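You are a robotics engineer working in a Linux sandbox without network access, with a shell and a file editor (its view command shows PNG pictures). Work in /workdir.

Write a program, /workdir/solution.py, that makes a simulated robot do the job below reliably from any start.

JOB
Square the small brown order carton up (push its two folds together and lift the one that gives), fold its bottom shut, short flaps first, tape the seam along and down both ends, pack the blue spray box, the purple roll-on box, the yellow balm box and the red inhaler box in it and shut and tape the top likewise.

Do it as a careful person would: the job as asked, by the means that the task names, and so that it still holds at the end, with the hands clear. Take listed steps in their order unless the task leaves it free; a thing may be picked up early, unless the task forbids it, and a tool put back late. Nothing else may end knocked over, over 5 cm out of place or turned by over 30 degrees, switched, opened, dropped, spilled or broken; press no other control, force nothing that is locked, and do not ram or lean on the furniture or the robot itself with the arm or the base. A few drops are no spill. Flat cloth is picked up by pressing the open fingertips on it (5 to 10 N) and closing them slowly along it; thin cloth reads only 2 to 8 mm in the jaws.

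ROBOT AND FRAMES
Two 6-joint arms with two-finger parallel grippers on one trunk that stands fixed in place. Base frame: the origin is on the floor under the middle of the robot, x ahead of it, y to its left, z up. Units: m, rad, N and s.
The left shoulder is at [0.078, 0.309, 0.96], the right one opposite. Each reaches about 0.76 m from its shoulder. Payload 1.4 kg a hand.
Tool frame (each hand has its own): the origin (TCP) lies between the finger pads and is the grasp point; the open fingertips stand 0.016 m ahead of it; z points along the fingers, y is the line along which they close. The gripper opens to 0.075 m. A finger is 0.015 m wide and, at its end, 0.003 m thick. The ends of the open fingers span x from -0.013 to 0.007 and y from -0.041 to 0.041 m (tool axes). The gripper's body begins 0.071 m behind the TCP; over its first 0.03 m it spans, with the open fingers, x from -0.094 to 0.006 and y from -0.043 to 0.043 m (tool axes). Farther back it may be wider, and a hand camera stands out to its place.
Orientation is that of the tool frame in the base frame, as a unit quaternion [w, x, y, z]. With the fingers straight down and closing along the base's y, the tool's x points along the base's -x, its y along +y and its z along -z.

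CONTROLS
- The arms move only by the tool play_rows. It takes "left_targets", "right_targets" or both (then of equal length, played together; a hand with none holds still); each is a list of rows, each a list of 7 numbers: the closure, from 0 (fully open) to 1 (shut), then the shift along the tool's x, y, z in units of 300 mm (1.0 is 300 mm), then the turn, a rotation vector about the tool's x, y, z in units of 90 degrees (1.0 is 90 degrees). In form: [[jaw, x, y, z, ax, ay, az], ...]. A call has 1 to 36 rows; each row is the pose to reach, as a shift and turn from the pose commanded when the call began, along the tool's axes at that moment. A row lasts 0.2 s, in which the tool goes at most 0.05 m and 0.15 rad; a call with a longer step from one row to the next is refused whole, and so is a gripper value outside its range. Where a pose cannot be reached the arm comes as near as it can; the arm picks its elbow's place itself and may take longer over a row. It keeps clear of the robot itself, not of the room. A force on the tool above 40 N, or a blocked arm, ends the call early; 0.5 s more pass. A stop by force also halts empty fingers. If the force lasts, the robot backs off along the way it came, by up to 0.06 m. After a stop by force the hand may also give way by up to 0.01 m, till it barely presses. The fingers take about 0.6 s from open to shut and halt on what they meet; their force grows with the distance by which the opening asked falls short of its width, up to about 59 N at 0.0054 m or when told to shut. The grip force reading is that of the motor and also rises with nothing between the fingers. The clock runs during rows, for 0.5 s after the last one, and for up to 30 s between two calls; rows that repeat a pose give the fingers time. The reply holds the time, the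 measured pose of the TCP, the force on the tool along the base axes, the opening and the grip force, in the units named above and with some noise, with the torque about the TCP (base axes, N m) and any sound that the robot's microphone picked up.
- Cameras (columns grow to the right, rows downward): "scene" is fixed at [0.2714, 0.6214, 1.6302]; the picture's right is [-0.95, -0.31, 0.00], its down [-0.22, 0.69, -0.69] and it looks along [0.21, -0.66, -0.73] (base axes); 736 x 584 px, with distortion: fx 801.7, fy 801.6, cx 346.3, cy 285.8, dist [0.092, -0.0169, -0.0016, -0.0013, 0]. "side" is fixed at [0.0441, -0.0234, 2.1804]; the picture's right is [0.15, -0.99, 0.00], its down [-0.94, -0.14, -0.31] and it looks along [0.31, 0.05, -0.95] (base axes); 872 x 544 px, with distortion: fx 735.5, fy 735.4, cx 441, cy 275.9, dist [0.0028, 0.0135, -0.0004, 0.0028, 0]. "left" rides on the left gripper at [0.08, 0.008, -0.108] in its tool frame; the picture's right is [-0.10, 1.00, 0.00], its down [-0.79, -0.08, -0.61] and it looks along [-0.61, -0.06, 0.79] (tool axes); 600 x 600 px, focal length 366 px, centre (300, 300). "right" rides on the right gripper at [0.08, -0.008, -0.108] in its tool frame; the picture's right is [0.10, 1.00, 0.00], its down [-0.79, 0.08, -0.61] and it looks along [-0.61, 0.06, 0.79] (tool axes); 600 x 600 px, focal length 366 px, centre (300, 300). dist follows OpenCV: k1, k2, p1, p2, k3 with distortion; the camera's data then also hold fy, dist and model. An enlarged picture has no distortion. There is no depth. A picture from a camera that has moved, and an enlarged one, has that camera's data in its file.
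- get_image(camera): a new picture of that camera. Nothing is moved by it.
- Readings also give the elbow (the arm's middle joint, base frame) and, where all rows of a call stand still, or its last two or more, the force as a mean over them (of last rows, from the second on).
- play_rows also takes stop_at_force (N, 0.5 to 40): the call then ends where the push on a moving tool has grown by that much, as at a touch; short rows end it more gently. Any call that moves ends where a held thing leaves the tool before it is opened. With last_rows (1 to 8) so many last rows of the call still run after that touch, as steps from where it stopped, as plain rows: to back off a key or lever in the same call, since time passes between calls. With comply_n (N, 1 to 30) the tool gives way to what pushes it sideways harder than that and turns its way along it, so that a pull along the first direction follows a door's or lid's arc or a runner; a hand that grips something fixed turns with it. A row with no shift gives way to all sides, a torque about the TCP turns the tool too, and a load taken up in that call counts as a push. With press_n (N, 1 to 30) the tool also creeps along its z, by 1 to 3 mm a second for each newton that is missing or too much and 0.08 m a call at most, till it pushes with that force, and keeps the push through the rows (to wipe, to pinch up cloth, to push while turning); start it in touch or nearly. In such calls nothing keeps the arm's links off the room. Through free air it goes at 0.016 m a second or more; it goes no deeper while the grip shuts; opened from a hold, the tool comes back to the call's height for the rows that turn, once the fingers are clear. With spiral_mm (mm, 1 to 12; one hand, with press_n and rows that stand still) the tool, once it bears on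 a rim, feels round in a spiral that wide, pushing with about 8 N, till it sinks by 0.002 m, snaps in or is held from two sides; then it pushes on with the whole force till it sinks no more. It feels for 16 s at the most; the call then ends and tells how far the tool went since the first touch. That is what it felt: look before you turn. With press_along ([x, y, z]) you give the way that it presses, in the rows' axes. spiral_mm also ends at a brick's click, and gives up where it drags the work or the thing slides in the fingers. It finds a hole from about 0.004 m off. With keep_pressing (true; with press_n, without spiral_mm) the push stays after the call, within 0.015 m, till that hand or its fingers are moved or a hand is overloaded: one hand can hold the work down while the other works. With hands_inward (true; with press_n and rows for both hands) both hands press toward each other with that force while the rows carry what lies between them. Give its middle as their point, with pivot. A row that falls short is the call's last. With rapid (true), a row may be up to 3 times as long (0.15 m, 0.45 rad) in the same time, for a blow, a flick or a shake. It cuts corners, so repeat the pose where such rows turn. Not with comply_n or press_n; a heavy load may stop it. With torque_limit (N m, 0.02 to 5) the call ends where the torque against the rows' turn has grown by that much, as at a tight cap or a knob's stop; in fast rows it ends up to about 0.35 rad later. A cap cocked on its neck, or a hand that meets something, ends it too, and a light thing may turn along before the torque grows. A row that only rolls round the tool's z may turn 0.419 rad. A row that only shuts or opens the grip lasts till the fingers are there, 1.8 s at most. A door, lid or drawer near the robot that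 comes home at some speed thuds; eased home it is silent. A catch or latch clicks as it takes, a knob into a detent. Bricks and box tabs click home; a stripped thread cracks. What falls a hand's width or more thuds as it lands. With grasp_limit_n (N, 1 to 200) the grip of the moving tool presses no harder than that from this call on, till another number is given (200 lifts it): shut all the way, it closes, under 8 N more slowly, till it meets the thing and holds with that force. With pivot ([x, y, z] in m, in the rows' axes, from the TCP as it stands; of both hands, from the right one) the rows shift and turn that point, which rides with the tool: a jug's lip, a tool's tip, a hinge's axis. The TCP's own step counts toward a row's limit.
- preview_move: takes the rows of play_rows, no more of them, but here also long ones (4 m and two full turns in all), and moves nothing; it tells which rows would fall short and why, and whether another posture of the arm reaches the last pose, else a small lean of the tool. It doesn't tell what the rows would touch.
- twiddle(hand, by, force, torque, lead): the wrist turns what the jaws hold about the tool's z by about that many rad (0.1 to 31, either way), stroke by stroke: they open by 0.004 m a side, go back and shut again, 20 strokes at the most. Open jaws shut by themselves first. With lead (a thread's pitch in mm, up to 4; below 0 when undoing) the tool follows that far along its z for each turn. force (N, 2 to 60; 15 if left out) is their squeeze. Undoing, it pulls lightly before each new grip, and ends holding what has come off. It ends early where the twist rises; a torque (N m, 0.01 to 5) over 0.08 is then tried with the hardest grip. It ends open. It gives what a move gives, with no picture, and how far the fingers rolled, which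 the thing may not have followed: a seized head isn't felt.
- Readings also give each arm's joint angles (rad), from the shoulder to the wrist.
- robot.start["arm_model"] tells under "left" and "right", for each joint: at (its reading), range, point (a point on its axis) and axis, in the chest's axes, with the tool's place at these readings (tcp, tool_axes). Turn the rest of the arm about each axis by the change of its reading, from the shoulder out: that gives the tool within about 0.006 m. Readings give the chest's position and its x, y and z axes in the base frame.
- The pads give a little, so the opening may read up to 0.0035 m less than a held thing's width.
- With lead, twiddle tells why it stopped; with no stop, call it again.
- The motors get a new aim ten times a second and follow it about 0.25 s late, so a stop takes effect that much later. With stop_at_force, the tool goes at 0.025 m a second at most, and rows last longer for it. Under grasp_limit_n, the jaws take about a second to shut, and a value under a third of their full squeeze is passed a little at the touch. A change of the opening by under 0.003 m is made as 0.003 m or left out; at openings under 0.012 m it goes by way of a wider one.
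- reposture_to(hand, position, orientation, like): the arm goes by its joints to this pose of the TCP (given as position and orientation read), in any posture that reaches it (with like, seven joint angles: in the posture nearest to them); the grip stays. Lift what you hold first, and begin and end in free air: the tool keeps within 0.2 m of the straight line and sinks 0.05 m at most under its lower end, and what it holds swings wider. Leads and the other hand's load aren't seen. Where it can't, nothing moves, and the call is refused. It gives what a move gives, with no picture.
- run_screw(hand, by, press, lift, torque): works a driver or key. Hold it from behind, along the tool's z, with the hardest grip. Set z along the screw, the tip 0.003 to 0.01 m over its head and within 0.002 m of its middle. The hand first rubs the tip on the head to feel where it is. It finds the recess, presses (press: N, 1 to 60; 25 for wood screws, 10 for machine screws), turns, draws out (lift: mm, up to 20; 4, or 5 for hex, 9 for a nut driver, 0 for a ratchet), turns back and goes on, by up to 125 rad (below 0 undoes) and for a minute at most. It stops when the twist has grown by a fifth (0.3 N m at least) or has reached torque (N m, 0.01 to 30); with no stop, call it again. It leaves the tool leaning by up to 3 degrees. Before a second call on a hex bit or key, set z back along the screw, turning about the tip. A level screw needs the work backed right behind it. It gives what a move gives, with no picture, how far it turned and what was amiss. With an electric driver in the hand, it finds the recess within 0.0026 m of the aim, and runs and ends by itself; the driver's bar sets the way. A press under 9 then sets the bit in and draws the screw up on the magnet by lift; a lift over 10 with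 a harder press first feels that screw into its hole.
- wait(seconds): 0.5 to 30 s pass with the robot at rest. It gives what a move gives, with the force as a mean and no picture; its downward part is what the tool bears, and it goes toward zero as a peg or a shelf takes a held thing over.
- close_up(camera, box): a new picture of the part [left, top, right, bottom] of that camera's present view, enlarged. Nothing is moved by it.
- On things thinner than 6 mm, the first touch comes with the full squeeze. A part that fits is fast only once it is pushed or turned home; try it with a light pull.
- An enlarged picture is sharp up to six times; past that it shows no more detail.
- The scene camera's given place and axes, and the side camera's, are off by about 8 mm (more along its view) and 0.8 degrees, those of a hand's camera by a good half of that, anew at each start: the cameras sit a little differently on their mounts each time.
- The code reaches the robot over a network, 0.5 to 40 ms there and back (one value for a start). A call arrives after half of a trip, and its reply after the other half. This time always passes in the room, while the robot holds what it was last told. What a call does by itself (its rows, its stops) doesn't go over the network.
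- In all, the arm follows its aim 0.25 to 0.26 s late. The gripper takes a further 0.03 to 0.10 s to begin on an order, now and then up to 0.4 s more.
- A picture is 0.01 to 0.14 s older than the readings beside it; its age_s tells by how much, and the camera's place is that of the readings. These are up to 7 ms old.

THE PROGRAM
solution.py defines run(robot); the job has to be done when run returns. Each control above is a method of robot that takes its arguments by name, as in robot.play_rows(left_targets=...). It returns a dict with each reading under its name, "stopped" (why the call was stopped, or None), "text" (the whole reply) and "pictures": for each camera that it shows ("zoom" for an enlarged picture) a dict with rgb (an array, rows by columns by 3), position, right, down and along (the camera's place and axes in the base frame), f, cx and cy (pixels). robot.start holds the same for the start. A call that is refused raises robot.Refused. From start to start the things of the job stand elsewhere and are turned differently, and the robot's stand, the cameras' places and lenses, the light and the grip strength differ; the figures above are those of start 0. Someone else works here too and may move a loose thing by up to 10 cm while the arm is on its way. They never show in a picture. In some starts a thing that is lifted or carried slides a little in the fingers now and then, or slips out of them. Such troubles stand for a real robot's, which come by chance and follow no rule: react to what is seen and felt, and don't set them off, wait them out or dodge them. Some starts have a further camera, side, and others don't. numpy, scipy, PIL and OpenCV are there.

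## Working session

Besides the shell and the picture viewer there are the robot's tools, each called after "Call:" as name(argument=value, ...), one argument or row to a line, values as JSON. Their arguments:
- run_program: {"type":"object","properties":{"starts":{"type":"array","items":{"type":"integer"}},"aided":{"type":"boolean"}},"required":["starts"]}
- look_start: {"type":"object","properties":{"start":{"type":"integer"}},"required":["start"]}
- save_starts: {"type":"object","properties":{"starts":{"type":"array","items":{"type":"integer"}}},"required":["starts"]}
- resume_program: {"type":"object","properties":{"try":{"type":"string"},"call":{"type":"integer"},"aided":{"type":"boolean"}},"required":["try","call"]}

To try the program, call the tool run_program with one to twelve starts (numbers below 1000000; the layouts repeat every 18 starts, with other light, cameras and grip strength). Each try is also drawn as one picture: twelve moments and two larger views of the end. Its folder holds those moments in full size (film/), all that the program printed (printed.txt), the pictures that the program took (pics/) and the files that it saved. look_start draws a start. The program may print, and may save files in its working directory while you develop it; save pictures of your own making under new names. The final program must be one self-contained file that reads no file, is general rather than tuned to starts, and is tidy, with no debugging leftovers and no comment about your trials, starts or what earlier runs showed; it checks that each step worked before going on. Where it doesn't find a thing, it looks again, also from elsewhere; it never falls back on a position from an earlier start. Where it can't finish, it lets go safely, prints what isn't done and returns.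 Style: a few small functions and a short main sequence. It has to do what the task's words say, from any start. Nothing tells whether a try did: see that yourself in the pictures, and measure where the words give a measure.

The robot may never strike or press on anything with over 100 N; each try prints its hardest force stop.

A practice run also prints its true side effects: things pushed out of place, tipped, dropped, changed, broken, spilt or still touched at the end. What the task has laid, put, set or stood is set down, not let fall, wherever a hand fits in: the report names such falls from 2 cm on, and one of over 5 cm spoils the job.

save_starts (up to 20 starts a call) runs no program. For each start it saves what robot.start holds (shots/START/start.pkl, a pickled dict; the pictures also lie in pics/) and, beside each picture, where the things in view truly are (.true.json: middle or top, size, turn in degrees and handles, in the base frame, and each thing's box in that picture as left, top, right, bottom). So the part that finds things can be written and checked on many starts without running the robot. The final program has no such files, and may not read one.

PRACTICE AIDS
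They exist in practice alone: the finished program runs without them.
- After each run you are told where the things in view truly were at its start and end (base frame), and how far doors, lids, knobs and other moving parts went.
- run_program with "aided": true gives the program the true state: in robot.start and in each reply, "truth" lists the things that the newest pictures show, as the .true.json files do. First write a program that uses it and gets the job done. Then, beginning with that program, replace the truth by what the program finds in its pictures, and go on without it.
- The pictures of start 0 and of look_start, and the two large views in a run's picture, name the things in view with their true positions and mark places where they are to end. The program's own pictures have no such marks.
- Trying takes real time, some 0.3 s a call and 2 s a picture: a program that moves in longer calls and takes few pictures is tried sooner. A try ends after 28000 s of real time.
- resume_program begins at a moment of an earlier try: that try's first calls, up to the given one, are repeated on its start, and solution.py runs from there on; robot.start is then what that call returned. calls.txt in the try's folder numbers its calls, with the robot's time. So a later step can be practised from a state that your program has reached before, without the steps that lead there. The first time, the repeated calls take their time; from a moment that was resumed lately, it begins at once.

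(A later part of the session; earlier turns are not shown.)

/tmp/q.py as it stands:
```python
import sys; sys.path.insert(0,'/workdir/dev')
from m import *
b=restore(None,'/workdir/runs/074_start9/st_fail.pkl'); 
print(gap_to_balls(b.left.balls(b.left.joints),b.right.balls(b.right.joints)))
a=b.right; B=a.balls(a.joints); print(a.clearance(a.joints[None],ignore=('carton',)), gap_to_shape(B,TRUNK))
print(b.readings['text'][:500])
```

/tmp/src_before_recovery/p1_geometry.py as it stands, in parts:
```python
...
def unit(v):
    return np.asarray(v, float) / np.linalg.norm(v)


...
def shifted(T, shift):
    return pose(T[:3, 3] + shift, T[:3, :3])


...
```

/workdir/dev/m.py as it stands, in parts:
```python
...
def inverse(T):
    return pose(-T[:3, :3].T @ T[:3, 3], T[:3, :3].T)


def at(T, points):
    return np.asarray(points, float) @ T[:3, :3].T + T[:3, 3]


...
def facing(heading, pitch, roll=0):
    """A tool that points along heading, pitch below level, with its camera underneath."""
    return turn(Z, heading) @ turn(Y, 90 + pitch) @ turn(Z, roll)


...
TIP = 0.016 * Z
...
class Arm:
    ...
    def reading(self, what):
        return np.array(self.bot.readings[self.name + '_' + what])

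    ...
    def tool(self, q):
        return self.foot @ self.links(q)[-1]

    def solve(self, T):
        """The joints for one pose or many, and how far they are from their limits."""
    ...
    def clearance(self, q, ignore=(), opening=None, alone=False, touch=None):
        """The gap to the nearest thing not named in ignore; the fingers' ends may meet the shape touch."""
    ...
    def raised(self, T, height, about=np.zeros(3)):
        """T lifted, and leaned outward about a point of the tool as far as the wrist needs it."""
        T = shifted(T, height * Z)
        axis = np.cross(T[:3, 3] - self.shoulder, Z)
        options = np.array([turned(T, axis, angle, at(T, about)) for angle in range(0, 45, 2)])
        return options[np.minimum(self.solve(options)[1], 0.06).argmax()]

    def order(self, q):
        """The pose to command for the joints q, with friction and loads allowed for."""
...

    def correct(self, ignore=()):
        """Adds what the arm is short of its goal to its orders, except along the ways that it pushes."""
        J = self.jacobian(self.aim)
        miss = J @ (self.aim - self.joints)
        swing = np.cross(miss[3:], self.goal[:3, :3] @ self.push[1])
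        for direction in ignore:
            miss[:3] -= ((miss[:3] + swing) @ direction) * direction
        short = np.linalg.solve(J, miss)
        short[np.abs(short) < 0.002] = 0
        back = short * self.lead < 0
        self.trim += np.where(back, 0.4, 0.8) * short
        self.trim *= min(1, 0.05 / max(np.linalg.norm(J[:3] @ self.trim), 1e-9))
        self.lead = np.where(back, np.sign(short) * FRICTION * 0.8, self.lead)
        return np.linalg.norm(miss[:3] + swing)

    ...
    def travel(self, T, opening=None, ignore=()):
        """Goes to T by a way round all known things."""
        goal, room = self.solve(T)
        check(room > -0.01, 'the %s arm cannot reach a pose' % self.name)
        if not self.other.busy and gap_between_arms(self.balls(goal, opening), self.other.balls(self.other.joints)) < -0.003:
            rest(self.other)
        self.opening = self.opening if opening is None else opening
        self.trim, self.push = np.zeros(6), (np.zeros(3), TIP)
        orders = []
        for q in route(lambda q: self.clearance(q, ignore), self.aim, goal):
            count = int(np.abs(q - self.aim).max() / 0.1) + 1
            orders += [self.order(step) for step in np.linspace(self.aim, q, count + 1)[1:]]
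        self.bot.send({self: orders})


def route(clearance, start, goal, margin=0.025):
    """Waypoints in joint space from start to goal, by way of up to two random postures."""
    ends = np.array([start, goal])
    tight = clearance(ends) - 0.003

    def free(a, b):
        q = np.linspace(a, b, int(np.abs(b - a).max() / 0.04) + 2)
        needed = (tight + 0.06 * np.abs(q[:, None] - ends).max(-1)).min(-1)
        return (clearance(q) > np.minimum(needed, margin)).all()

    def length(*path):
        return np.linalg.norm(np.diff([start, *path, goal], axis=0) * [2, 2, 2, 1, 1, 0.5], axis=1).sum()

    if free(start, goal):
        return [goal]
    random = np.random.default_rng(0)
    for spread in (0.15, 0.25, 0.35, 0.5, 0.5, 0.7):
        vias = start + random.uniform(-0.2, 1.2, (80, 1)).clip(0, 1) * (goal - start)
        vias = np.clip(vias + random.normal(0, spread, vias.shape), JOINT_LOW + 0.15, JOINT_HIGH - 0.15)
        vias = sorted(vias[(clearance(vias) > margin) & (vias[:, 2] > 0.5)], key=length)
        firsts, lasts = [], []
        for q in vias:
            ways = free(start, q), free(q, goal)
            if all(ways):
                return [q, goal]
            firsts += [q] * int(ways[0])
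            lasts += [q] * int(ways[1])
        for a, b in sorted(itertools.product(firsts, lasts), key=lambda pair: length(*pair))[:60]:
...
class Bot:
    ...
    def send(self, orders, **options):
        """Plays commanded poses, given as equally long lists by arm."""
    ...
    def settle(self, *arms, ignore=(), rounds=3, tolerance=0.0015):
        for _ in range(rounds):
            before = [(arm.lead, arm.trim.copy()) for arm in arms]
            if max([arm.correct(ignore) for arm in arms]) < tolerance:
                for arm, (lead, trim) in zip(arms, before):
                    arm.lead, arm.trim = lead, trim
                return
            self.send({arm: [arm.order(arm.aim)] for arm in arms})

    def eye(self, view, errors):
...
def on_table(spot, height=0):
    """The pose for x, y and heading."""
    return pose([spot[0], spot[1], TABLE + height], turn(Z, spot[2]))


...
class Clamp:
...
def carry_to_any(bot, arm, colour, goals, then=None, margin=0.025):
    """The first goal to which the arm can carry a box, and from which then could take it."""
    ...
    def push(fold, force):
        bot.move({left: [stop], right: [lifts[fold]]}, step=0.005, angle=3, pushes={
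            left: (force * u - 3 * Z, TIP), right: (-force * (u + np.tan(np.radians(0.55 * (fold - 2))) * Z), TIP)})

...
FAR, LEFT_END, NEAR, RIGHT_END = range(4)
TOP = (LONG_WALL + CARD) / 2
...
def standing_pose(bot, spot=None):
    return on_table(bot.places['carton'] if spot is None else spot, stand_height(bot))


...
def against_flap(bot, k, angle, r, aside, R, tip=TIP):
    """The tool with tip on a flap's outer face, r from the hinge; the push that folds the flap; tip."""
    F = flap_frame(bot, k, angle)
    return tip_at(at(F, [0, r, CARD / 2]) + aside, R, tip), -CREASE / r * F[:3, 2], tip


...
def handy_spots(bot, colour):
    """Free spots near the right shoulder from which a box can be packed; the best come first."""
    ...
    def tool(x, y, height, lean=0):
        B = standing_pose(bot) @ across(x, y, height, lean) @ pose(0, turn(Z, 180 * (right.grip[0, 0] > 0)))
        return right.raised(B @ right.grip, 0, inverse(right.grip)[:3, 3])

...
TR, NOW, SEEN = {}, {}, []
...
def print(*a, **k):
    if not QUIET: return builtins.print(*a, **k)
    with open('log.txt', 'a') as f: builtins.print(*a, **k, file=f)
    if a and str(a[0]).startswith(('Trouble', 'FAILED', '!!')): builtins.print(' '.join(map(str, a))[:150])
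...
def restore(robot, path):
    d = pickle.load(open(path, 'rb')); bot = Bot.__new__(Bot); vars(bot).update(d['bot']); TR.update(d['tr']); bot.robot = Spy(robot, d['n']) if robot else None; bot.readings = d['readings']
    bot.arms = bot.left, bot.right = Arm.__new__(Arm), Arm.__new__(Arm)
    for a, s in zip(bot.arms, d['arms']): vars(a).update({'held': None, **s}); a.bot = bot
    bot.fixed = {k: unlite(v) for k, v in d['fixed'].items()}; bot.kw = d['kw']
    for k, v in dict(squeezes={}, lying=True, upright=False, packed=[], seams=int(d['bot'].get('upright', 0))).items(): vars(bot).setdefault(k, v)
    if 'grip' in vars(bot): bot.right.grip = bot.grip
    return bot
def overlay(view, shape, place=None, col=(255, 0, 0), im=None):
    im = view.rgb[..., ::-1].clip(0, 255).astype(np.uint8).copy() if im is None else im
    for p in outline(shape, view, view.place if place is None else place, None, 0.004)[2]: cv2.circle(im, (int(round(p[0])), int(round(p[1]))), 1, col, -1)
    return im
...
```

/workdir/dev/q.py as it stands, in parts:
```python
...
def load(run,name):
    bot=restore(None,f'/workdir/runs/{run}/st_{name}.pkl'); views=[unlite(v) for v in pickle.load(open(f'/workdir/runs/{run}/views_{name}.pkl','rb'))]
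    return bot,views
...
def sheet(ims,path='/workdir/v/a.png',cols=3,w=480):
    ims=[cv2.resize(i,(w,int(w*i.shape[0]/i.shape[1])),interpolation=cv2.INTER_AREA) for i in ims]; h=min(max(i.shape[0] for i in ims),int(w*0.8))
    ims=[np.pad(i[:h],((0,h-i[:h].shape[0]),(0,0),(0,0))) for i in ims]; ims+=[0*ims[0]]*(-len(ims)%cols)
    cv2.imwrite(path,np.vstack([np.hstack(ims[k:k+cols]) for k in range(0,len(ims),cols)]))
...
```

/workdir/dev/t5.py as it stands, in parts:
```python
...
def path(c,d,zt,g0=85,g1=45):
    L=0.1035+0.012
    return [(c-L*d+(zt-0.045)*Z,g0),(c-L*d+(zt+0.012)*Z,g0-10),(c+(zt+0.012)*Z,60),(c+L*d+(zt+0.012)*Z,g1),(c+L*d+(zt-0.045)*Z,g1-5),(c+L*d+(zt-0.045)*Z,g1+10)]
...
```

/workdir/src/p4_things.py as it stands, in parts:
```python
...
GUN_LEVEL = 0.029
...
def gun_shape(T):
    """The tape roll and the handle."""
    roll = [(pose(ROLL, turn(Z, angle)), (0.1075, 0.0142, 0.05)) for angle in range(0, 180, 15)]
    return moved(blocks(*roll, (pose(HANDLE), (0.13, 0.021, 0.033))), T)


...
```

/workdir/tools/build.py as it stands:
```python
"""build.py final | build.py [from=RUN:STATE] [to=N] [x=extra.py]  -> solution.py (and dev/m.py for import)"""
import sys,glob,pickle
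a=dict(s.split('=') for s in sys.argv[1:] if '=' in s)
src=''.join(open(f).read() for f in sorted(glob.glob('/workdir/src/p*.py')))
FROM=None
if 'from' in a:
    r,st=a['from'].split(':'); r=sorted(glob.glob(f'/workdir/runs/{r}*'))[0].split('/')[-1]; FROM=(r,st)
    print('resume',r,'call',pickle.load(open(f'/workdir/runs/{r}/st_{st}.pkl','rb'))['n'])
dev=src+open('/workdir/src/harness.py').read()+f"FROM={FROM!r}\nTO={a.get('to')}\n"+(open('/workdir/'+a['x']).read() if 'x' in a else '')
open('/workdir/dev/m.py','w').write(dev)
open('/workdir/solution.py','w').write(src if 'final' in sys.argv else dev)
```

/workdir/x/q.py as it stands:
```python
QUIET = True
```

View /workdir/v/a.png

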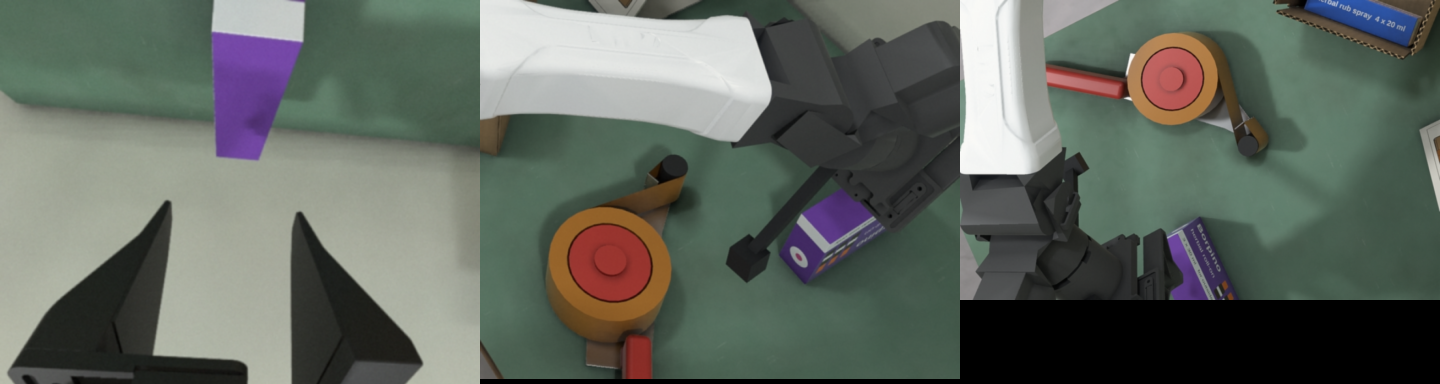

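```bash
cd /workdir; cat > /tmp/a.py <<'E'
import sys; sys.path.insert(0,'/workdir/dev')
from q import *
bot,views=load('116_start13','c903'); a=bot.right
b0=restore(None,'/workdir/runs/116_start13/st_c895.pkl'); print(b0.places['purple'])
mv=carry_to_any(b0,b0.right,'purple',handy_spots(b0,'purple'),margin=0.015); grip,op=mv[3:]; print(grip,op)
a.opening=op
T0=a.raised(on_table(b0.places['purple'])@grip,0.09); T1=a.raised(on_table(bot.places['purple'])@grip,0.045)
q0,r0=a.solve(T0); q1,r1=a.solve(T1); print(q0,r0,T0[:3,3]); print(q1,r1,T1[:3,3]); print('view q',views[3].encoders+a.offsets)
way_=route(lambda q:a.clearance(q,('purple',)),q0,q1); print(way_)
for q in np.linspace(q0,q1,6): print(a.tool(q)[:3,3], a.clearance(q,('purple',)).round(4), a.clearance(q).round(4))
E
python3 /tmp/a.py
```

```text
[ 0.68  -0.551  0.42 ]
[[-0.669  0.     0.743 -0.032]
 [ 0.     1.     0.     0.   ]
 [-0.743  0.    -0.669  0.063]
 [ 0.     0.     0.     1.   ]] 0.06
[-0.463  1.093  0.696  0.576  1.229 -0.33 ] 0.10339331329980331 [ 0.648 -0.551  0.893]
[-0.462  1.103  0.857  0.403  1.237 -0.322] 0.21308362016889962 [ 0.647 -0.551  0.848]
view q [-0.469  1.097  0.669  0.61   1.234 -0.334]
[array([-0.418,  1.157,  0.823,  0.561,  1.177, -0.455]), array([-0.462,  1.103,  0.857,  0.403,  1.237, -0.322])]
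[ 0.648 -0.551  0.893] 0.025 0.025
[ 0.648 -0.551  0.884] 0.025 0.025
[ 0.649 -0.551  0.875] 0.0249 0.0249
[ 0.648 -0.551  0.866] 0.0249 0.0249
[ 0.648 -0.551  0.857] 0.0249 0.0249
[ 0.647 -0.551  0.848] 0.0248 0.0179
```

```bash
cd /workdir; grep -n "travel(.*ignore" src/p*.py; sed -n 150,346p src/p7_close.py
```

```text
src/p2_arm.py:262:    def travel(self, T, opening=None, ignore=()):
src/p5_boxes.py:303:    arm.travel(arm.raised(T, 0.045), ignore=(colour,))
src/p7_close.py:122:    left.travel(outside, 0.04, ignore=('carton',))
    start = bot.places['carton']
    hover(bot.left, plan()[0], 0.04, 0.03)
    track_lying_carton(bot, bot.left)
    check(near_spot(bot.places['carton'], start, 0.012, 5), 'the carton has moved')
    carry_by_flap(bot, plan())
    put_standing_carton(bot, goal)
    track_carton(bot, bot.left)


def drag_carton(bot, goal):
    """Brings the standing carton to a spot by its far flap."""
    def plan():
        spots = stroke(bot.places['carton'], goal)[0]
        return flap_hold(bot, standing_pose(bot), [standing_pose(bot, spots[1])] * 2, (0,))

    for _ in range(3):
        if near_spot(bot.places['carton'], goal, 0.012, 3.5):
            return
        rest(bot.right)
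        approach(bot, {bot.left: (inverse(standing_pose(bot)) @ plan()[0], 0.04)})
        carry_by_flap(bot, plan())
        put_standing_carton(bot, goal)
        track_carton(bot, bot.left)
    check(near_spot(bot.places['carton'], goal, 0.02, 6), 'the carton does not follow the hand')


def shove_carton(bot, goal):
    """Both hands slide the carton by its ends, if need be and if they can; folded flaps are no handle."""
    shape = carton_shape(np.eye(4), bot.fold, bot.flaps, [90 * bot.upright] * 4)
    frames = [standing_pose(bot, spot) for spot in np.linspace(*stroke(bot.places['carton'], goal)[0], 3)]
    clamp = Clamp(bot, 'carton', shape, (LONG / 2 + CARD, 0.056, 0.027), frames, (0, 0, 0), 0.025, OPEN)
    if clamp.score > 0 and not near_spot(bot.places['carton'], goal, 0.022, 5):
        clamp.hover()
        clamp.play(3.9, 0)
        put_standing_carton(bot, goal)
        track_carton(bot, *bot.arms, loose=4)


def true_up(bot):
    """Shears the standing carton by its long flaps till it is square, or the short flaps would jam."""
    left, right = bot.arms
    for overshoot in (2, 4, 7, 11, None):
        if bot.seams or abs(bot.fold - 90) < 2.5:
            return
        check(overshoot, 'the standing carton does not stay square')
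        holds = {left: pinch(bot, FAR, 0.04, 0.06, 45, bot.flaps[FAR]), right: pinch(bot, NEAR, -0.05, 0.06, 62, bot.flaps[NEAR])}
        K = approach(bot, {arm: (backed(T, 0.055), 0.04) for arm, T in holds.items()})
        bot.move({arm: [K @ T] for arm, T in holds.items()}, step=0.01)
        bot.settle(left, right)
        bot.move({left: [], right: []}, opening=0)
        wanted = 90 + (overshoot if bot.fold < 90 else -1)
        right.move_by(K[:3, :3] @ (way(wanted) - way(bot.fold)) * WIDE, step=0.004)
        bot.settle(left, right, ignore=(Z, K[:3, 1]), rounds=2)
        bot.move({left: [], right: []}, opening=0.04)
        bot.move({arm: [backed(arm.goal, 0.055)] for arm in bot.arms}, step=0.012)
        bot.fold = 90
        track_carton(bot, left, right)


# ---------------------------------------------------------------------------- folding the flaps

def against_flap(bot, k, angle, r, aside, R, tip=TIP):
    """The tool with tip on a flap's outer face, r from the hinge; the push that folds the flap; tip."""
    F = flap_frame(bot, k, angle)
    return tip_at(at(F, [0, r, CARD / 2]) + aside, R, tip), -CREASE / r * F[:3, 2], tip


def push_flaps(bot, K, steps, share=1, **how):
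    """Takes hands to poses, with pushes, that are given in the carton's frame K."""
    bot.move({arm: [K @ T] for arm, (T, _, _) in steps.items()}, **how,
             pushes={arm: (share * K[:3, :3] @ force, tip) for arm, (_, force, tip) in steps.items()})


def fold_short_flaps(bot):
    """Folds both short flaps at once, lest the carton slide; the open right fingers then hold both down."""
    left, right = bot.arms

    def by_left(angle):
        r, pitch = (np.interp(angle, (0, 42, 97), values) for values in ((0.064, 0.054, 0.038), (10, 25, 25)))
        return against_flap(bot, LEFT_END, angle, r, 0.022 * Y, facing(180, pitch))

    def by_right(angle):
        r, pitch = (np.interp(angle, (0, 42, 95), values) for values in ((0.066, 0.058, 0.0625), (62, 70, 76)))
        return against_flap(bot, RIGHT_END, angle, r, 0.034 * Y, facing(-90, pitch), TIP - OPEN / 2 * Y)

    start = np.clip(min(bot.flaps[[LEFT_END, RIGHT_END]]), 0, 30)
    ready = {left: shifted(by_left(start)[0], 0.015 * X), right: shifted(by_right(start)[0], -0.015 * X)}
    K = approach(bot, {left: (shifted(ready[left], [0.03, 0, 0.03]), 0.05), right: (shifted(ready[right], 0.04 * Z), OPEN)})
    bot.move({arm: [K @ T] for arm, T in ready.items()}, step=0.012)
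    bot.settle(left, right)
    push_flaps(bot, K, {left: by_left(start), right: by_right(start)}, 0, step=0.005)
    for angle in [angle for angle in (10, 25, 42) if angle > start]:
        push_flaps(bot, K, {left: by_left(angle), right: by_right(angle)}, step=0.005)
    for angle in (70, 97):
        push_flaps(bot, K, {left: by_left(angle)}, step=0.006)
    for angle in (60, 78, 95):
        push_flaps(bot, K, {right: by_right(angle)}, step=0.006)
    left.press(0 * Z, K @ shifted(by_left(97)[0], [0.03, 0, 0.035]), K @ shifted(by_left(97)[0], [0.09, 0, 0.06]), step=0.012)
    right.press(-2 * CREASE / 0.0625 * Z)
    right.settle(rounds=2)
    bot.flaps[[LEFT_END, RIGHT_END]] = 95
    put_standing_carton(bot)


def end_pinch(bot, k, angle):
    """A hold on a long flap's end; a shallower one if the other long flap has sprung into the way."""
    if k == FAR and bot.flaps[NEAR] > 20:
        return pinch(bot, k, 0.097, 0.057, 20, angle)
    return pinch(bot, k, 0.089, 0.057, 28 if bot.upright else 20, angle)


def roll_long_flap(bot, k, end):
    """The left fingers pinch a long flap at its end and roll it most of the way shut."""
    left = bot.left
    opening = np.interp(bot.flaps[k], (30, 60), (0.04, 0.024))
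    K = approach(bot, {left: (backed(end_pinch(bot, k, bot.flaps[k]), 0.055), opening)})
    start = bot.flaps[k]
    left.move(K @ backed(end_pinch(bot, k, start), 0.04))
    left.settle()
    left.move(K @ end_pinch(bot, k, start), step=0.008)
    left.set_jaws(0, grasp_limit_n=40)
    check(holds_card(left), 'a long flap was not gripped')
    left.press(-3 * Z)
    left.move(*[K @ end_pinch(bot, k, angle) for angle in np.linspace(start, end, 6)[1:]], step=0.006, angle=3.5)
    bot.flaps[k] = end
    put_standing_carton(bot)
    return K


def slip_off(bot, K, k, angle):
    T = K @ end_pinch(bot, k, angle)
    bot.left.press(0 * Z, T, step=0.01)
    bot.left.set_jaws(0.016)
    bot.left.move(T, backed(shifted(T, 0.02 * K[:3, 0]), 0.03), step=0.01)


def press_far_flap(bot):
    """The right fingers leave the short flaps, once the far one holds them, and press that flat.

    They come down steeply so as not to slip, and then lean away to make room for the left arm.
    """
    right, rolled, handed = bot.right, bot.flaps[FAR] < 65, 68 if bot.upright else 73

    def on_flap(angle, R=facing(-90, 76)):
        return against_flap(bot, FAR, angle, 0.044, -0.055 * X, R)

    K = roll_long_flap(bot, FAR, handed) if rolled else standing_pose(bot)
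    above = right.raised(K @ on_flap(bot.flaps[FAR])[0], 0.035)
    if right.busy:
        right.press(0 * Z, right.raised(right.goal, 0.05), step=0.012)
        right.move(above, step=0.012, opening=0)
    else:
        right.travel(above, 0)
    right.settle()
    push_flaps(bot, K, {right: on_flap(bot.flaps[FAR])}, 1.2, step=0.005)
    if rolled:
        slip_off(bot, K, FAR, handed)
    push_flaps(bot, K, {right: on_flap(90)}, 3, step=0.005)
    right.move(K @ on_flap(90, facing(-64, 60, -18))[0], angle=4)
    bot.flaps[FAR] = 90
    put_standing_carton(bot)


def press_near_flap(bot):
    """One left finger folds the near flap flat, and the other one lands on the far flap."""
    left = bot.left

    def fork(angle):
        return against_flap(bot, NEAR, angle, 0.057, 0.066 * X, facing(195, np.interp(angle, (35, 90), (35, 50))), TIP - 0.02 * Y)

    ready = shifted(fork(35)[0], [0, 0.015, 0.015])
    if bot.flaps[NEAR] < 33:
        K = roll_long_flap(bot, NEAR, 68)
        bot.wait(5)
        slip_off(bot, K, NEAR, 42)
        left.move(K @ shifted(ready, [0.05, 0, 0.03]), K @ ready, step=0.015, opening=0.04)
    else:
        K = approach(bot, {left: (ready, 0.04)})
    left.settle()
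    for angle, share in ((50, 1), (70, 1.4), (90, 2.3)):
        push_flaps(bot, K, {left: fork(angle)}, share, step=0.006)
        left.settle(ignore=[(K @ flap_frame(bot, NEAR, angle))[:3, 2]], rounds=2, tolerance=0.006)
    left.press(-12 * Z)
    check(np.abs((left.place - left.goal)[:3, 3] @ K[:3, 1:3]).max() < 0.013, 'the long flaps are not both held down')
    bot.right.press(0 * Z, shifted(bot.right.goal, 0.06 * Z), step=0.012)
    bot.flaps[NEAR] = 90
    put_standing_carton(bot)


def fold_flaps(bot):
    """Shuts the upper end, short flaps first; the left hand keeps holding it."""
    (drag_carton if bot.flaps[FAR] < 15 else shove_carton)(bot, work_spot(bot))
    if bot.flaps[[LEFT_END, RIGHT_END]].min() < 75:
        true_up(bot)
        fold_short_flaps(bot)
    press_far_flap(bot)
    press_near_flap(bot)
```

```bash
cd /workdir; cat > /tmp/e.py <<'E'
import sys; sys.path.insert(0,'tools'); from ed import *
sub(p2, "def travel(self, T, opening=None, ignore=()):", "def travel(self, T, opening=None):")
sub(p2, "route(lambda q: self.clearance(q, ignore), self.aim, goal)", "route(self.clearance, self.aim, goal)")
sub(p2, "def route(clearance, start, goal, margin=0.025):", "def route(clearance, start, goal):")
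sub(p2, '''    def free(a, b):
        q = np.linspace(a, b, int(np.abs(b - a).max() / 0.04) + 2)
        needed = (tight + 0.06 * np.abs(q[:, None] - ends).max(-1)).min(-1)
''', '''    def free(a, b, margin=0.025, slack=0):
        q = np.linspace(a, b, int(np.abs(b - a).max() / 0.04) + 2)
        needed = (tight + 0.06 * np.maximum(np.abs(q[:, None] - ends).max(-1) - slack, 0)).min(-1)
''')
sub(p2, "    if free(start, goal):\n", "    if free(start, goal, 0.02, 0.12):\n")
sub(p2, "vias[(clearance(vias) > margin)", "vias[(clearance(vias) > 0.025)")
sub(p5, "arm.travel(arm.raised(T, 0.045), ignore=(colour,))", "arm.travel(arm.raised(T, 0.045))")
sub(p7, "left.travel(outside, 0.04, ignore=('carton',))", "left.travel(outside, 0.04)")
E
python3 /tmp/e.py; python3 tools/build.py > /dev/null; sed -n 68,82p runs/116_start2/log.txt | cut -c1-200; sed -n 1050,1072p runs/116_start2/calls.txt | tr '\n' ';'; cat > /tmp/a.py <<'E'
import sys; sys.path.insert(0,'/workdir/dev')
from q import *
bot,views=load('116_start2','c1069'); K=standing_pose(bot)
for a in bot.arms: print(at(inverse(K)@a.place,TIP)-TOP*Z, (inverse(K)@a.place)[:3,:3].round(2).tolist(), a.joints, a.reading('contact_force'))
a=bot.left
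for s in (-1,1): print(at(inverse(K)@a.place,TIP+s*0.02*Y)-TOP*Z)
for ang in (50,70,90): print(ang, at(against_flap(bot, NEAR, ang, 0.057, 0.066 * X, facing(195, np.interp(ang, (35, 90), (35, 50))), TIP - 0.02 * Y)[0],TIP)-TOP*Z)
E
python3 /tmp/a.py
```

```text
== 9 pack the boxes: call 979 t=1392 real 245 cpu 38
  984 carton [  0.403  -0.134 130.958] fold 92 [ 2. -1. -0. -1.] err [ 9. -3. -0.]  90 bbf90 fbf90 lbf90 lw88 rw88 q 0.87 [91, 124, 166]
  997 carton [  0.419  -0.166 131.282] fold 92 [ 1. -1. -0. -1.] err [ 9. -3.  0.]  90 bbf90 fbf90 lbf90 lw88 rw88 q 0.87 [69, 108, 175]
  1003 carton [  0.419  -0.166 131.412] fold 92 [ 1. -2. -0. -1.] err [ 9. -3.  0.]  90 bbf90 lbf90 lw88 rbf90 rw88 q 0.89 [44, 102, 86, 117]
  1024 carton [  0.419  -0.166 131.159] fold 92 [ 2. 95. -1. 95.] err [ 9. -3.  0.]  90 bbf90 lbf90 ltf97 lw88 rbf90 rtf96 rw88 q 0.93 [96, 93, 133]
  1047 carton [  0.417  -0.166 132.567] fold 92 [90. 95. -1. 95.] err [ 9. -2. -0.]  90 bbf90 fbf90 ftf90 lbf90 ltf90 lw88 rbf90 rtf90 rw88 q 0.94 [72, 101, 86]
   NOTE 1067 ['stopped in row 1 (left hand): the arm was blocked (hand on something outside); the commanded pose is now the measured one']
!! call 1069 shut_and_tape:2365 fold_flaps:2147 press_near_flap:2132 settle:396 settle:534 send:490 take:500
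Trouble: a move ended early: stopped in row 1 (left hand): the arm was blocked (hand on something outside); the commanded pose is now the measured one
  1089 found carton [  0.417  -0.167 132.622]  fold 92 [52. 87. 37. 86.] T [0.463, -0.11, 0.795] yaw -47.0 tilt 90 btf37
  1095 gun at [ 0.38  -0.575 23.96 ] err [ 8. -3. -0.]
  1099 carton [  0.417  -0.167 132.773] fold 92 [52. 87. 35. 86.] err [ 9. -3. -0.]  90 btf37 fbf90 ftf52 lbf90 ltf88 lw88 rtf88 rw88 q 0.96 [172, 175, 175]
  1118 carton [  0.417  -0.167 132.562] fold 92 [90. 87. 37. 86.] err [ 9. -3. -0.]  90 btf38 fbf90 ftf90 ltf90 lw88 rtf90 rw88 q 0.92 [120, 86, 43]
== state c1130 call 1130 t=1615
  1134 gun at [ 0.38  -0.575 24.195] err [ 8. -3.  0.]
1050 1486.7 s play_rows;1051 1487.4 s play_rows;1052 1488.9 s play_rows;1053 1490.6 s play_rows;1054 1491.8 s play_rows;1055 1496.3 s play_rows;1056 1501.8 s wait;1057 1503.7 s play_rows;1058 1504.6 s play_rows;1059 1506.3 s play_rows;1060 1509.3 s play_rows;1061 1510.0 s play_rows;1062 1510.7 s play_rows;1063 1511.4 s play_rows;1064 1513.6 s play_rows;1065 1515.3 s play_rows;1066 1516.0 s play_rows;1067 1517.2 s play_rows;1068 1518.0 s reposture_to;1069 1518.7 s reposture_to;1070 1519.8 s play_rows;1071 1520.6 s play_rows;1072 1521.5 s play_rows;[0.064 0.019 0.037] [[0.67, 0.25, -0.7], [0.2, -0.97, -0.15], [-0.72, -0.04, -0.7]] [1.022 0.522 1.655 0.202 1.848 0.354] [-1.1  1.5  0. ]
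[-0.047 -0.022  0.002] [[-0.61, 0.76, 0.23], [0.63, 0.64, -0.44], [-0.48, -0.12, -0.87]] [ 0.185  0.445  1.776  0.652  1.128 -1.228] [-1.5  0.   2.3]
[0.06  0.038 0.038]
[ 0.069 -0.001  0.036]
50 [0.069 0.015 0.036]
70 [0.069 0.004 0.019]
90 [0.069 0.    0.   ]
```

```bash
cd /workdir; cat > /tmp/e.py <<'E'
import sys; sys.path.insert(0,'tools'); from ed import *
sub(p2, "            self.send({arm: [arm.order(arm.aim)] for arm in arms})\n", "            self.send({arm: [arm.tethered(arm.order(arm.aim))] for arm in arms})\n")
sub(p2, "    def correct(self, ignore=()):\n", '''    def tethered(self, T):
        """An order drawn in so far that the arm does not count as blocked if it stays where it is."""
        gap = (T - self.stated)[:3, 3]
        return shifted(T, -unit(gap) * max(0, np.linalg.norm(gap) - 0.058 - 0.003 * np.linalg.norm(self.push[0] + self.weight[0])))

    def correct(self, ignore=()):
''')
E
python3 /tmp/e.py; grep -n "^def unit" -A3 src/p1_geometry.py; python3 tools/build.py > /dev/null; sed -n 30,42p runs/116_start5/log.txt | cut -c1-200; grep -n "^def find_gun" -B22 -A42 src/p4_things.py; cat > /tmp/a.py <<'E'
import sys; sys.path.insert(0,'/workdir/dev')
from q import *
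bot,views=load('116_start5','c552'); print([(v.camera,v.n) for v in views], bot.places['gun'], TR['red tape gun'])
sheet([overlay(v, gun_shape(on_table(bot.places['gun'],GUN_LEVEL))) for v in views])
E
python3 /tmp/a.py
```

```text
31:def unit(v):
32-    return np.asarray(v, float) / np.linalg.norm(v)
33-
34-
  446 carton [  0.411  -0.171 131.159] fold 92 [-0. -0. -1. -0.] err [-5.  1.  0.]  90 lw92 rw92 q 0.86 [51, 96, 167, 105]
  467 carton [  0.412  -0.172 131.205] fold 89 [-0. 95. -1. 97.] err [-5.  1.  0.]  90 lbf96 lw89 rbf97 rw89 q 0.94 [101, 160, 145]
  490 carton [  0.413  -0.169 131.063] fold 88 [90. 95. -1. 96.] err [-5.  1.  0.]  90 bbf90 btf3 lbf90 lw88 rbf90 rw88 q 0.92 [87, 158, 88]
== state c513 call 513 t=763
  517 gun at [ 0.448 -0.519 11.392] err [-1.  2.  1.]
  536 gun at [ 0.386 -0.534 44.943] err [-4.  0.  1.]
  540 gun at [ 0.356 -0.569 44.034] err [-34. -35.   0.]
!! call 552 shut_and_tape:2366 take_gun:2239 pick_gun:2186 track_gun:2175 search_gun:1126 find_gun:1113
Trouble: the tape gun's handle is not in sight
  571 found carton [  0.413  -0.163 130.353]  fold 89 [52. 85. 52. 87.] T [0.359, -0.212, 0.869] yaw -50.0 tilt 90 fbf52
  577 gun at [ 0.387 -0.533 44.359] err [-3.  1.  0.]
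  589 carton [  0.413  -0.163 130.384] fold 89 [51. 83. 51. 87.] err [-6.  0.  0.]  90 bbf52 fbf52 lbf88 lw89 rbf88 rw89 q 0.92 [160, 244, 80]
  605 carton [  0.414  -0.162 129.752] fold 89 [92. 85. 52. 87.] err [-5.  1.  1.]  90 bbf90 fbf52 lbf90 lw89 rbf90 rw89 q 0.94 [92, 147, 158]
248-    inside = (np.abs(at(inverse(centre), grid.points)[..., :2]) < size / 2).all(-1)
249-    card = grid.colour(views, ('white',), [0]) - 3 * grid.colour(views, ('green',), [0])
250-    _, spot = grid.search(card * inside, LEAFLET, [heading])
251-    bot.places['leaflet'] = Fit(bot, leaflet_shape, spot, [0.02, 0.02, 3], views, ('white',), 0.03).x
252-    bot.obstacles['leaflet'] = joined([leaflet_shape(bot.places['leaflet']),
253-                                       block_on_table(bot.places['leaflet'], LEAFLET[:2] + (0.02,))])
254-    bot.obstacles['wall'] = blocks((bot.table @ pose((size[0] + 0.1) * X), (0.2, 2.5, 2)))
255-
256-
257-def others_than(bot, *names):
258-    return joined([shape for name, shape in bot.obstacles.items() if name not in names + ('table', 'wall', 'unknown')])
259-
260-
261-@contextlib.contextmanager
262-def supposing(bot, **shapes):
263-    known, bot.obstacles = bot.obstacles, bot.obstacles | shapes
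264-    try:
265-        yield
266-    finally:
267-        bot.obstacles = known
268-
269-
270:def find_gun(bot, views, near=None):
271-    grid = Map() if near is None else Map(near[:2], (0.3, 0.3))
272-    roll = grid.cover(grid.colour(views, ('orange', 'red'), [0.01, 0.03, 0.05]), (0.09, 0.09), 0)
273-    roll = np.minimum(roll, 3 * grid.cover(grid.colour(views, ('orange',), [0.01, 0.03, 0.05]), (0.09, 0.09), 0))
274-    check(roll.max() > 0.35, 'the tape gun is not in sight')
275-    middle = grid.points.reshape(-1, 3)[roll.argmax()]
276-    spots = [np.r_[(middle - turn(Z, heading) @ ROLL)[:2], heading] for heading in range(-180, 180, 4)]
277-    handle = HANDLE + np.linspace(-0.06, 0.06, 13)[:, None] * X
278-    red = np.array([[np.prod(view.share(at(on_table(spot, GUN_LEVEL), handle), 'red')) for view in views] for spot in spots])
279-    best = red.sum(1).argmax()
280-    check(red[best].max() > 6, "the tape gun's handle is not in sight")
281-    fit = Fit(bot, lambda s: gun_shape(on_table(s, GUN_LEVEL)), spots[best], [0.02, 0.02, 10], views, ('orange', 'red'), 0.015)
282-    check(fit.support > 30, 'the tape gun is not clearly seen')
283-    bot.places['gun'], bot.obstacles['gun'] = fit.x, gun_bulk(on_table(fit.x, GUN_LEVEL))
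284-
285-
286-def search_gun(bot, views, near=None):
287-    """Finds the tape gun in the views, or else in new ones."""
288-    for slopes in ((45, 85), (30, 60)):
289-        with contextlib.suppress(Trouble):
290-            return find_gun(bot, views, near)
291-        target = at(bot.table, [0.2, 0.15 - bot.table_size[1] / 2, 0]) if near is None else on_table(near)[:3, 3]
292-        views = [look_at(bot.right, target, distances=(0.3, 0.5), slopes=slopes)] + bot.look_fixed()
293-    find_gun(bot, views)
294-
295-
296-def box_candidates(bot, colour, views):
297-    """Rough spots where the views show a box of this colour on the table, standing or flat."""
298-    grid = Map()
299-    x, y, _ = np.moveaxis(at(inverse(bot.table), grid.points), -1, 0)
300-    allowed = (x > -0.04) & (x < bot.table_size[0]) & (np.abs(y) < bot.table_size[1] / 2 + 0.04)
301-    allowed &= gap_to_shape(np.insert(grid.points + (TABLE + GUN_LEVEL) * Z, 3, 0, -1)[:, :, None], bot.obstacles['gun']) > 0.01
302-    for flat in (False, True):
303-        size = box_size(flat)
304-        heights = size[2] * np.array([0.2, 0.5, 0.9])
305-        values = (grid.colour(views, (colour,), heights) - grid.colour(views, ('green',), heights)) * allowed
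306-        score, spot = grid.search(values, size)
307-        if score > 0.15:
308-            yield spot, flat
309-
310-
311-def fit_box(bot, colour, spot, flat, views, reach):
312-    return Fit(bot, lambda s: box_shape(s, flat), spot, [reach, reach, 800 * reach], views, (colour, 'white'), reach,
[('right', 546), ('scene', 547), ('side', 548), ('right', 550), ('scene', 551), ('side', 552)] [ 0.356 -0.569 44.034] {'name': 'red tape gun', 'centre': [0.39, -0.534, 0.769], 'size': [0.307, 0.125, 0.058], 'yaw': 44.0, 'tilt': 0, 'foot_top_z': [0.74, 0.798], 'handles': [[0.335, -0.611, 0.769]]}
```

View /workdir/v/a.png

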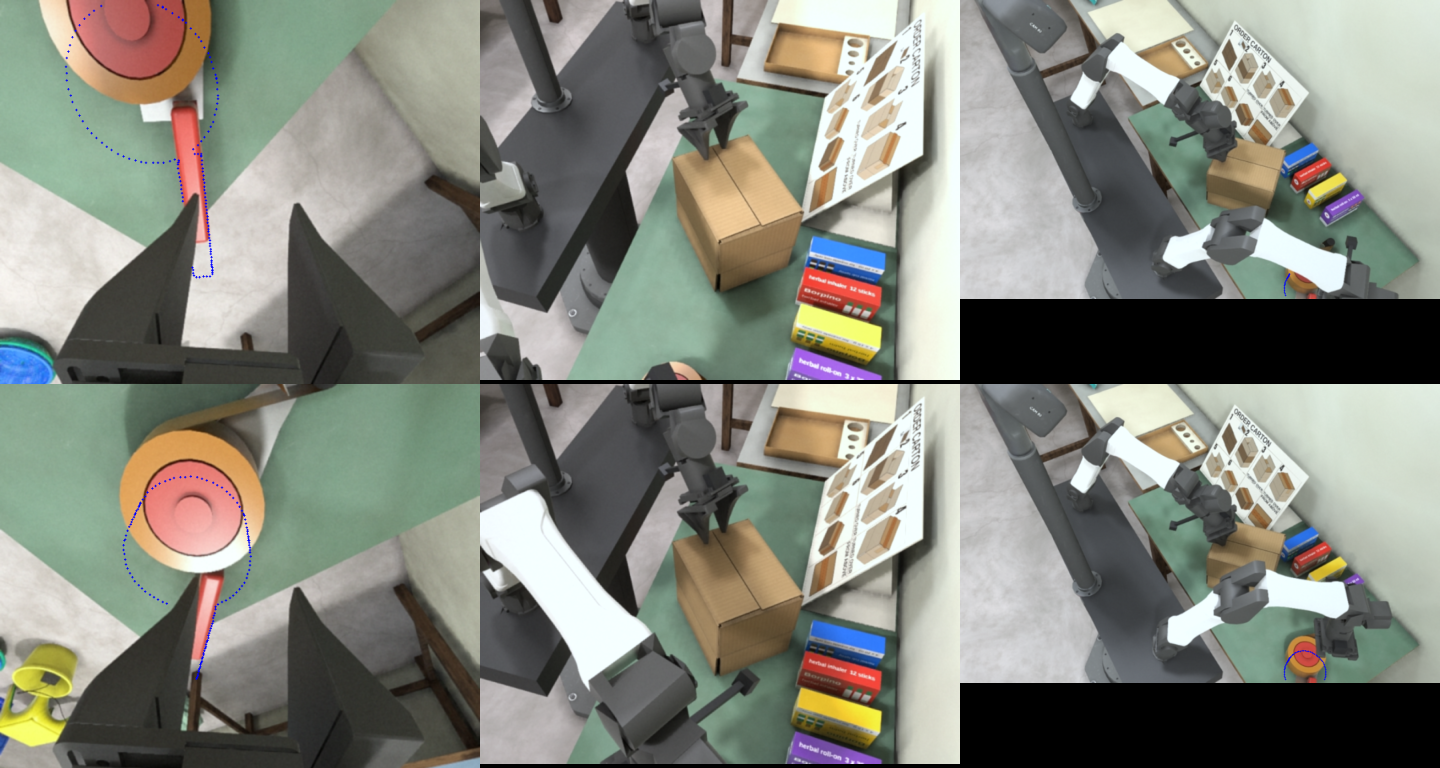

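```bash
cd /workdir; grep -n "^class Fit" -A78 src/p3_vision.py; grep -n "def gun_shape" -A16 src/p4_things.py; grep -n "def classify\|def mask\|HUES\|def share" -A12 src/p3_vision.py | head -60
```

```text
139:class Fit:
140-    """Fits a model, which gives a shape for its parameters, to silhouettes in views.
141-
142-    The parameters stay within about spread of guess. The calibration may change too, within its
143-    doubt and toward pull, and each view by its own noise. Afterwards quality is the share of the
144-    silhouette that lies on an edge, and support the number of such points.
145-    """
146-
147-    def __init__(self, bot, model, guess, spread, views, colours, reach=0.02, others=None, pull=0):
148-        self.bot, self.model, self.views, self.guess = bot, model, views, np.array(guess, float)
149-        self.spread, self.shared = np.array(spread), slice(len(guess), len(guess) + len(bot.errors))
150-        prior = np.zeros(self.shared.stop + 6 * len(views))
151-        x, prior[self.shared], self.links = prior.copy(), pull, []
152-        for k, view in enumerate(views):
153-            view.place = bot.eye(view, bot.errors)
154-            own = view.noise @ np.eye(6, 6 * len(views), 6 * k)
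155-            self.links.append(block_diag(np.diag(self.spread), np.c_[view.rates @ bot.root, own]))
156-        for width in [reach * 0.6 ** k for k in range(12) if reach * 0.6 ** k > 0.003] + [0.002, 0.002]:
157-            self.match(x, width, colours, others)
158-            for _ in range(3):
159-                normal, slope = self.equations(x)
160-                x = x - np.linalg.solve(normal + np.eye(len(x)), slope + x - prior)
161-        self.x, self.places = self.unpack(x)
162-        self.shift, self.covariance = x[self.shared], np.linalg.inv(normal + np.eye(len(x)))
163-        apart = np.delete(np.delete(normal + np.eye(len(x)), self.shared, 0), self.shared, 1)
164-        self.doubt = np.sqrt(np.diag(np.linalg.inv(apart)))[:len(guess)] * self.spread
165-        self.support = sum(self.hits)
166-        self.quality = self.support / max(sum(self.totals), 1)
167-
168-    def teach(self):
169-        self.bot.learn(self.shift, self.covariance[self.shared, self.shared])
170-
171-    def unpack(self, x):
172-        return (self.guess + self.spread * x[:len(self.guess)],
173-                [nudged(view.place, link[-6:] @ x) for view, link in zip(self.views, self.links)])
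174-
175-    def match(self, x, width, colours, others):
176-        parameters, places = self.unpack(x)
177-        shape, self.edges, self.totals = self.model(parameters), [], []
178-        for view, place in zip(self.views, places):
179-            block, local, pixels, outward = outline(shape, view, place, others)
180-            distance = np.linalg.norm(place[:3, 3] - shape[0][:, :3, 3].mean(0))
181-            reach = int(np.clip(width * view.focus[0] / distance, 3, 70))
182-            offset, hidden = seek_edges(view, pixels, outward, reach, colours, width < 0.005)
183-            ok = ~np.isnan(offset)
184-            self.edges.append((block[ok], local[ok], (pixels + offset[:, None] * outward)[ok], outward[ok] * 2 / reach))
185-            self.totals.append(int((~hidden).sum()))
186-
187-    def misses(self, k, shape, place):
188-        block, local, pixels, outward = self.edges[k]
189-        return ((self.views[k].project(on_blocks(shape, block, local), place) - pixels) * outward).sum(1)
190-
191-    def equations(self, x):
192-        parameters, places = self.unpack(x)
193-        shape, normal, slope, self.hits = self.model(parameters), 0, 0, []
194-        shapes = [self.model(parameters + step) for step in 1e-5 * np.eye(len(parameters))]
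195-        for k, (place, link) in enumerate(zip(places, self.links)):
196-            misses = self.misses(k, shape, place)
197-            changed = [self.misses(k, other, place) for other in shapes]
198-            changed += [self.misses(k, shape, nudged(place, step)) for step in 1e-5 * np.eye(6)]
199-            J = (changed - misses) / 1e-5
200-            weighted = J / (1 + 4 * misses ** 2)
201-            normal, slope = normal + link.T @ (weighted @ J.T) @ link, slope + link.T @ (weighted @ misses)
202-            self.hits.append(int((np.abs(misses) < 1).sum()))
203-        return normal, slope
204-
205-
206-class Map:
207-    """A grid over the workplace, on which views are laid together."""
208-
209-    CELL = 0.005
210-
211-    def __init__(self, middle=(0.42, -0.1), radius=(0.56, 0.85)):
212-        x, y = (np.arange(m - r, m + r, self.CELL) for m, r in zip(middle, radius))
213-        self.points = np.stack(np.meshgrid(x, y, [0.0], indexing='ij'), -1)[:, :, 0]
214-
215-    def colour(self, views, colours, heights):
216-        """The mean of a mask over all views and heights that see each cell; 0 where none does."""
217-        total = seen = 0
70:def gun_shape(T):
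71-    """The tape roll and the handle."""
72-    roll = [(pose(ROLL, turn(Z, angle)), (0.1075, 0.0142, 0.05)) for angle in range(0, 180, 15)]
73-    return moved(blocks(*roll, (pose(HANDLE), (0.13, 0.021, 0.033))), T)
74-
75-
76-def gun_bulk(T):
77-    return moved(blocks((pose(ROLL), (0.11, 0.11, 0.058)), (pose(HANDLE), (0.13, 0.025, 0.036)),
78-                        (pose([0.12, -0.035, 0]), (0.07, 0.06, 0.058))), T)
79-
80-
81-# ---------------------------------------------------------------------------- getting bearings
82-
83-def rest_pose(arm):
84-    return pose([0.18, -0.55 * arm.side, 1.05], facing(-65 * arm.side, 72))
85-
86-
47:    def mask(self, *colours):
48-        """How much each pixel has one of the colours, from 0 to 1."""
49-        if colours not in self.masks:
50-            hue, saturation, value = cv2.split(cv2.cvtColor(self.rgb / 255, cv2.COLOR_RGB2HSV))
51-            self.masks[colours] = np.max([
52-                ramp(np.abs(wrap(hue - middle)), width + 2, width - 2) * ramp(value, dim - 0.03, dim + 0.03)
53-                * ramp(saturation, low - 0.03, low + 0.03) * ramp(saturation, high + 0.03, high - 0.03)
54-                * (value < 0.3 if name == 'dark' else 1)
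55-                for name in colours for middle, width, low, high, dim in [COLOURS[name]]], 0).astype(np.float32)
56-        return self.masks[colours]
57-
58-    def sample(self, image, pixels):
59-        grid = pixels.reshape(len(pixels), -1, 2).astype(np.float32)
--
63:    def share(self, points, *colours):
64-        """The mean of a mask over those points that are in view, and how many they are."""
65-        points = points[self.shows(points)]
66-        return (self.sample(self.mask(*colours), self.project(points)).mean() if len(points) else 0), len(points)
67-
68-
69-def edge_points(halves, spacing):
70-    """Points along the edges of blocks: the block, the place in it and the edge's axis."""
71-    found = []
72-    for k, half in enumerate(halves):
73-        for axis, signs in itertools.product(range(3), itertools.product((-1, 1), repeat=2)):
74-            count = int(2 * half[axis] / spacing)
75-            if count > 1:
```

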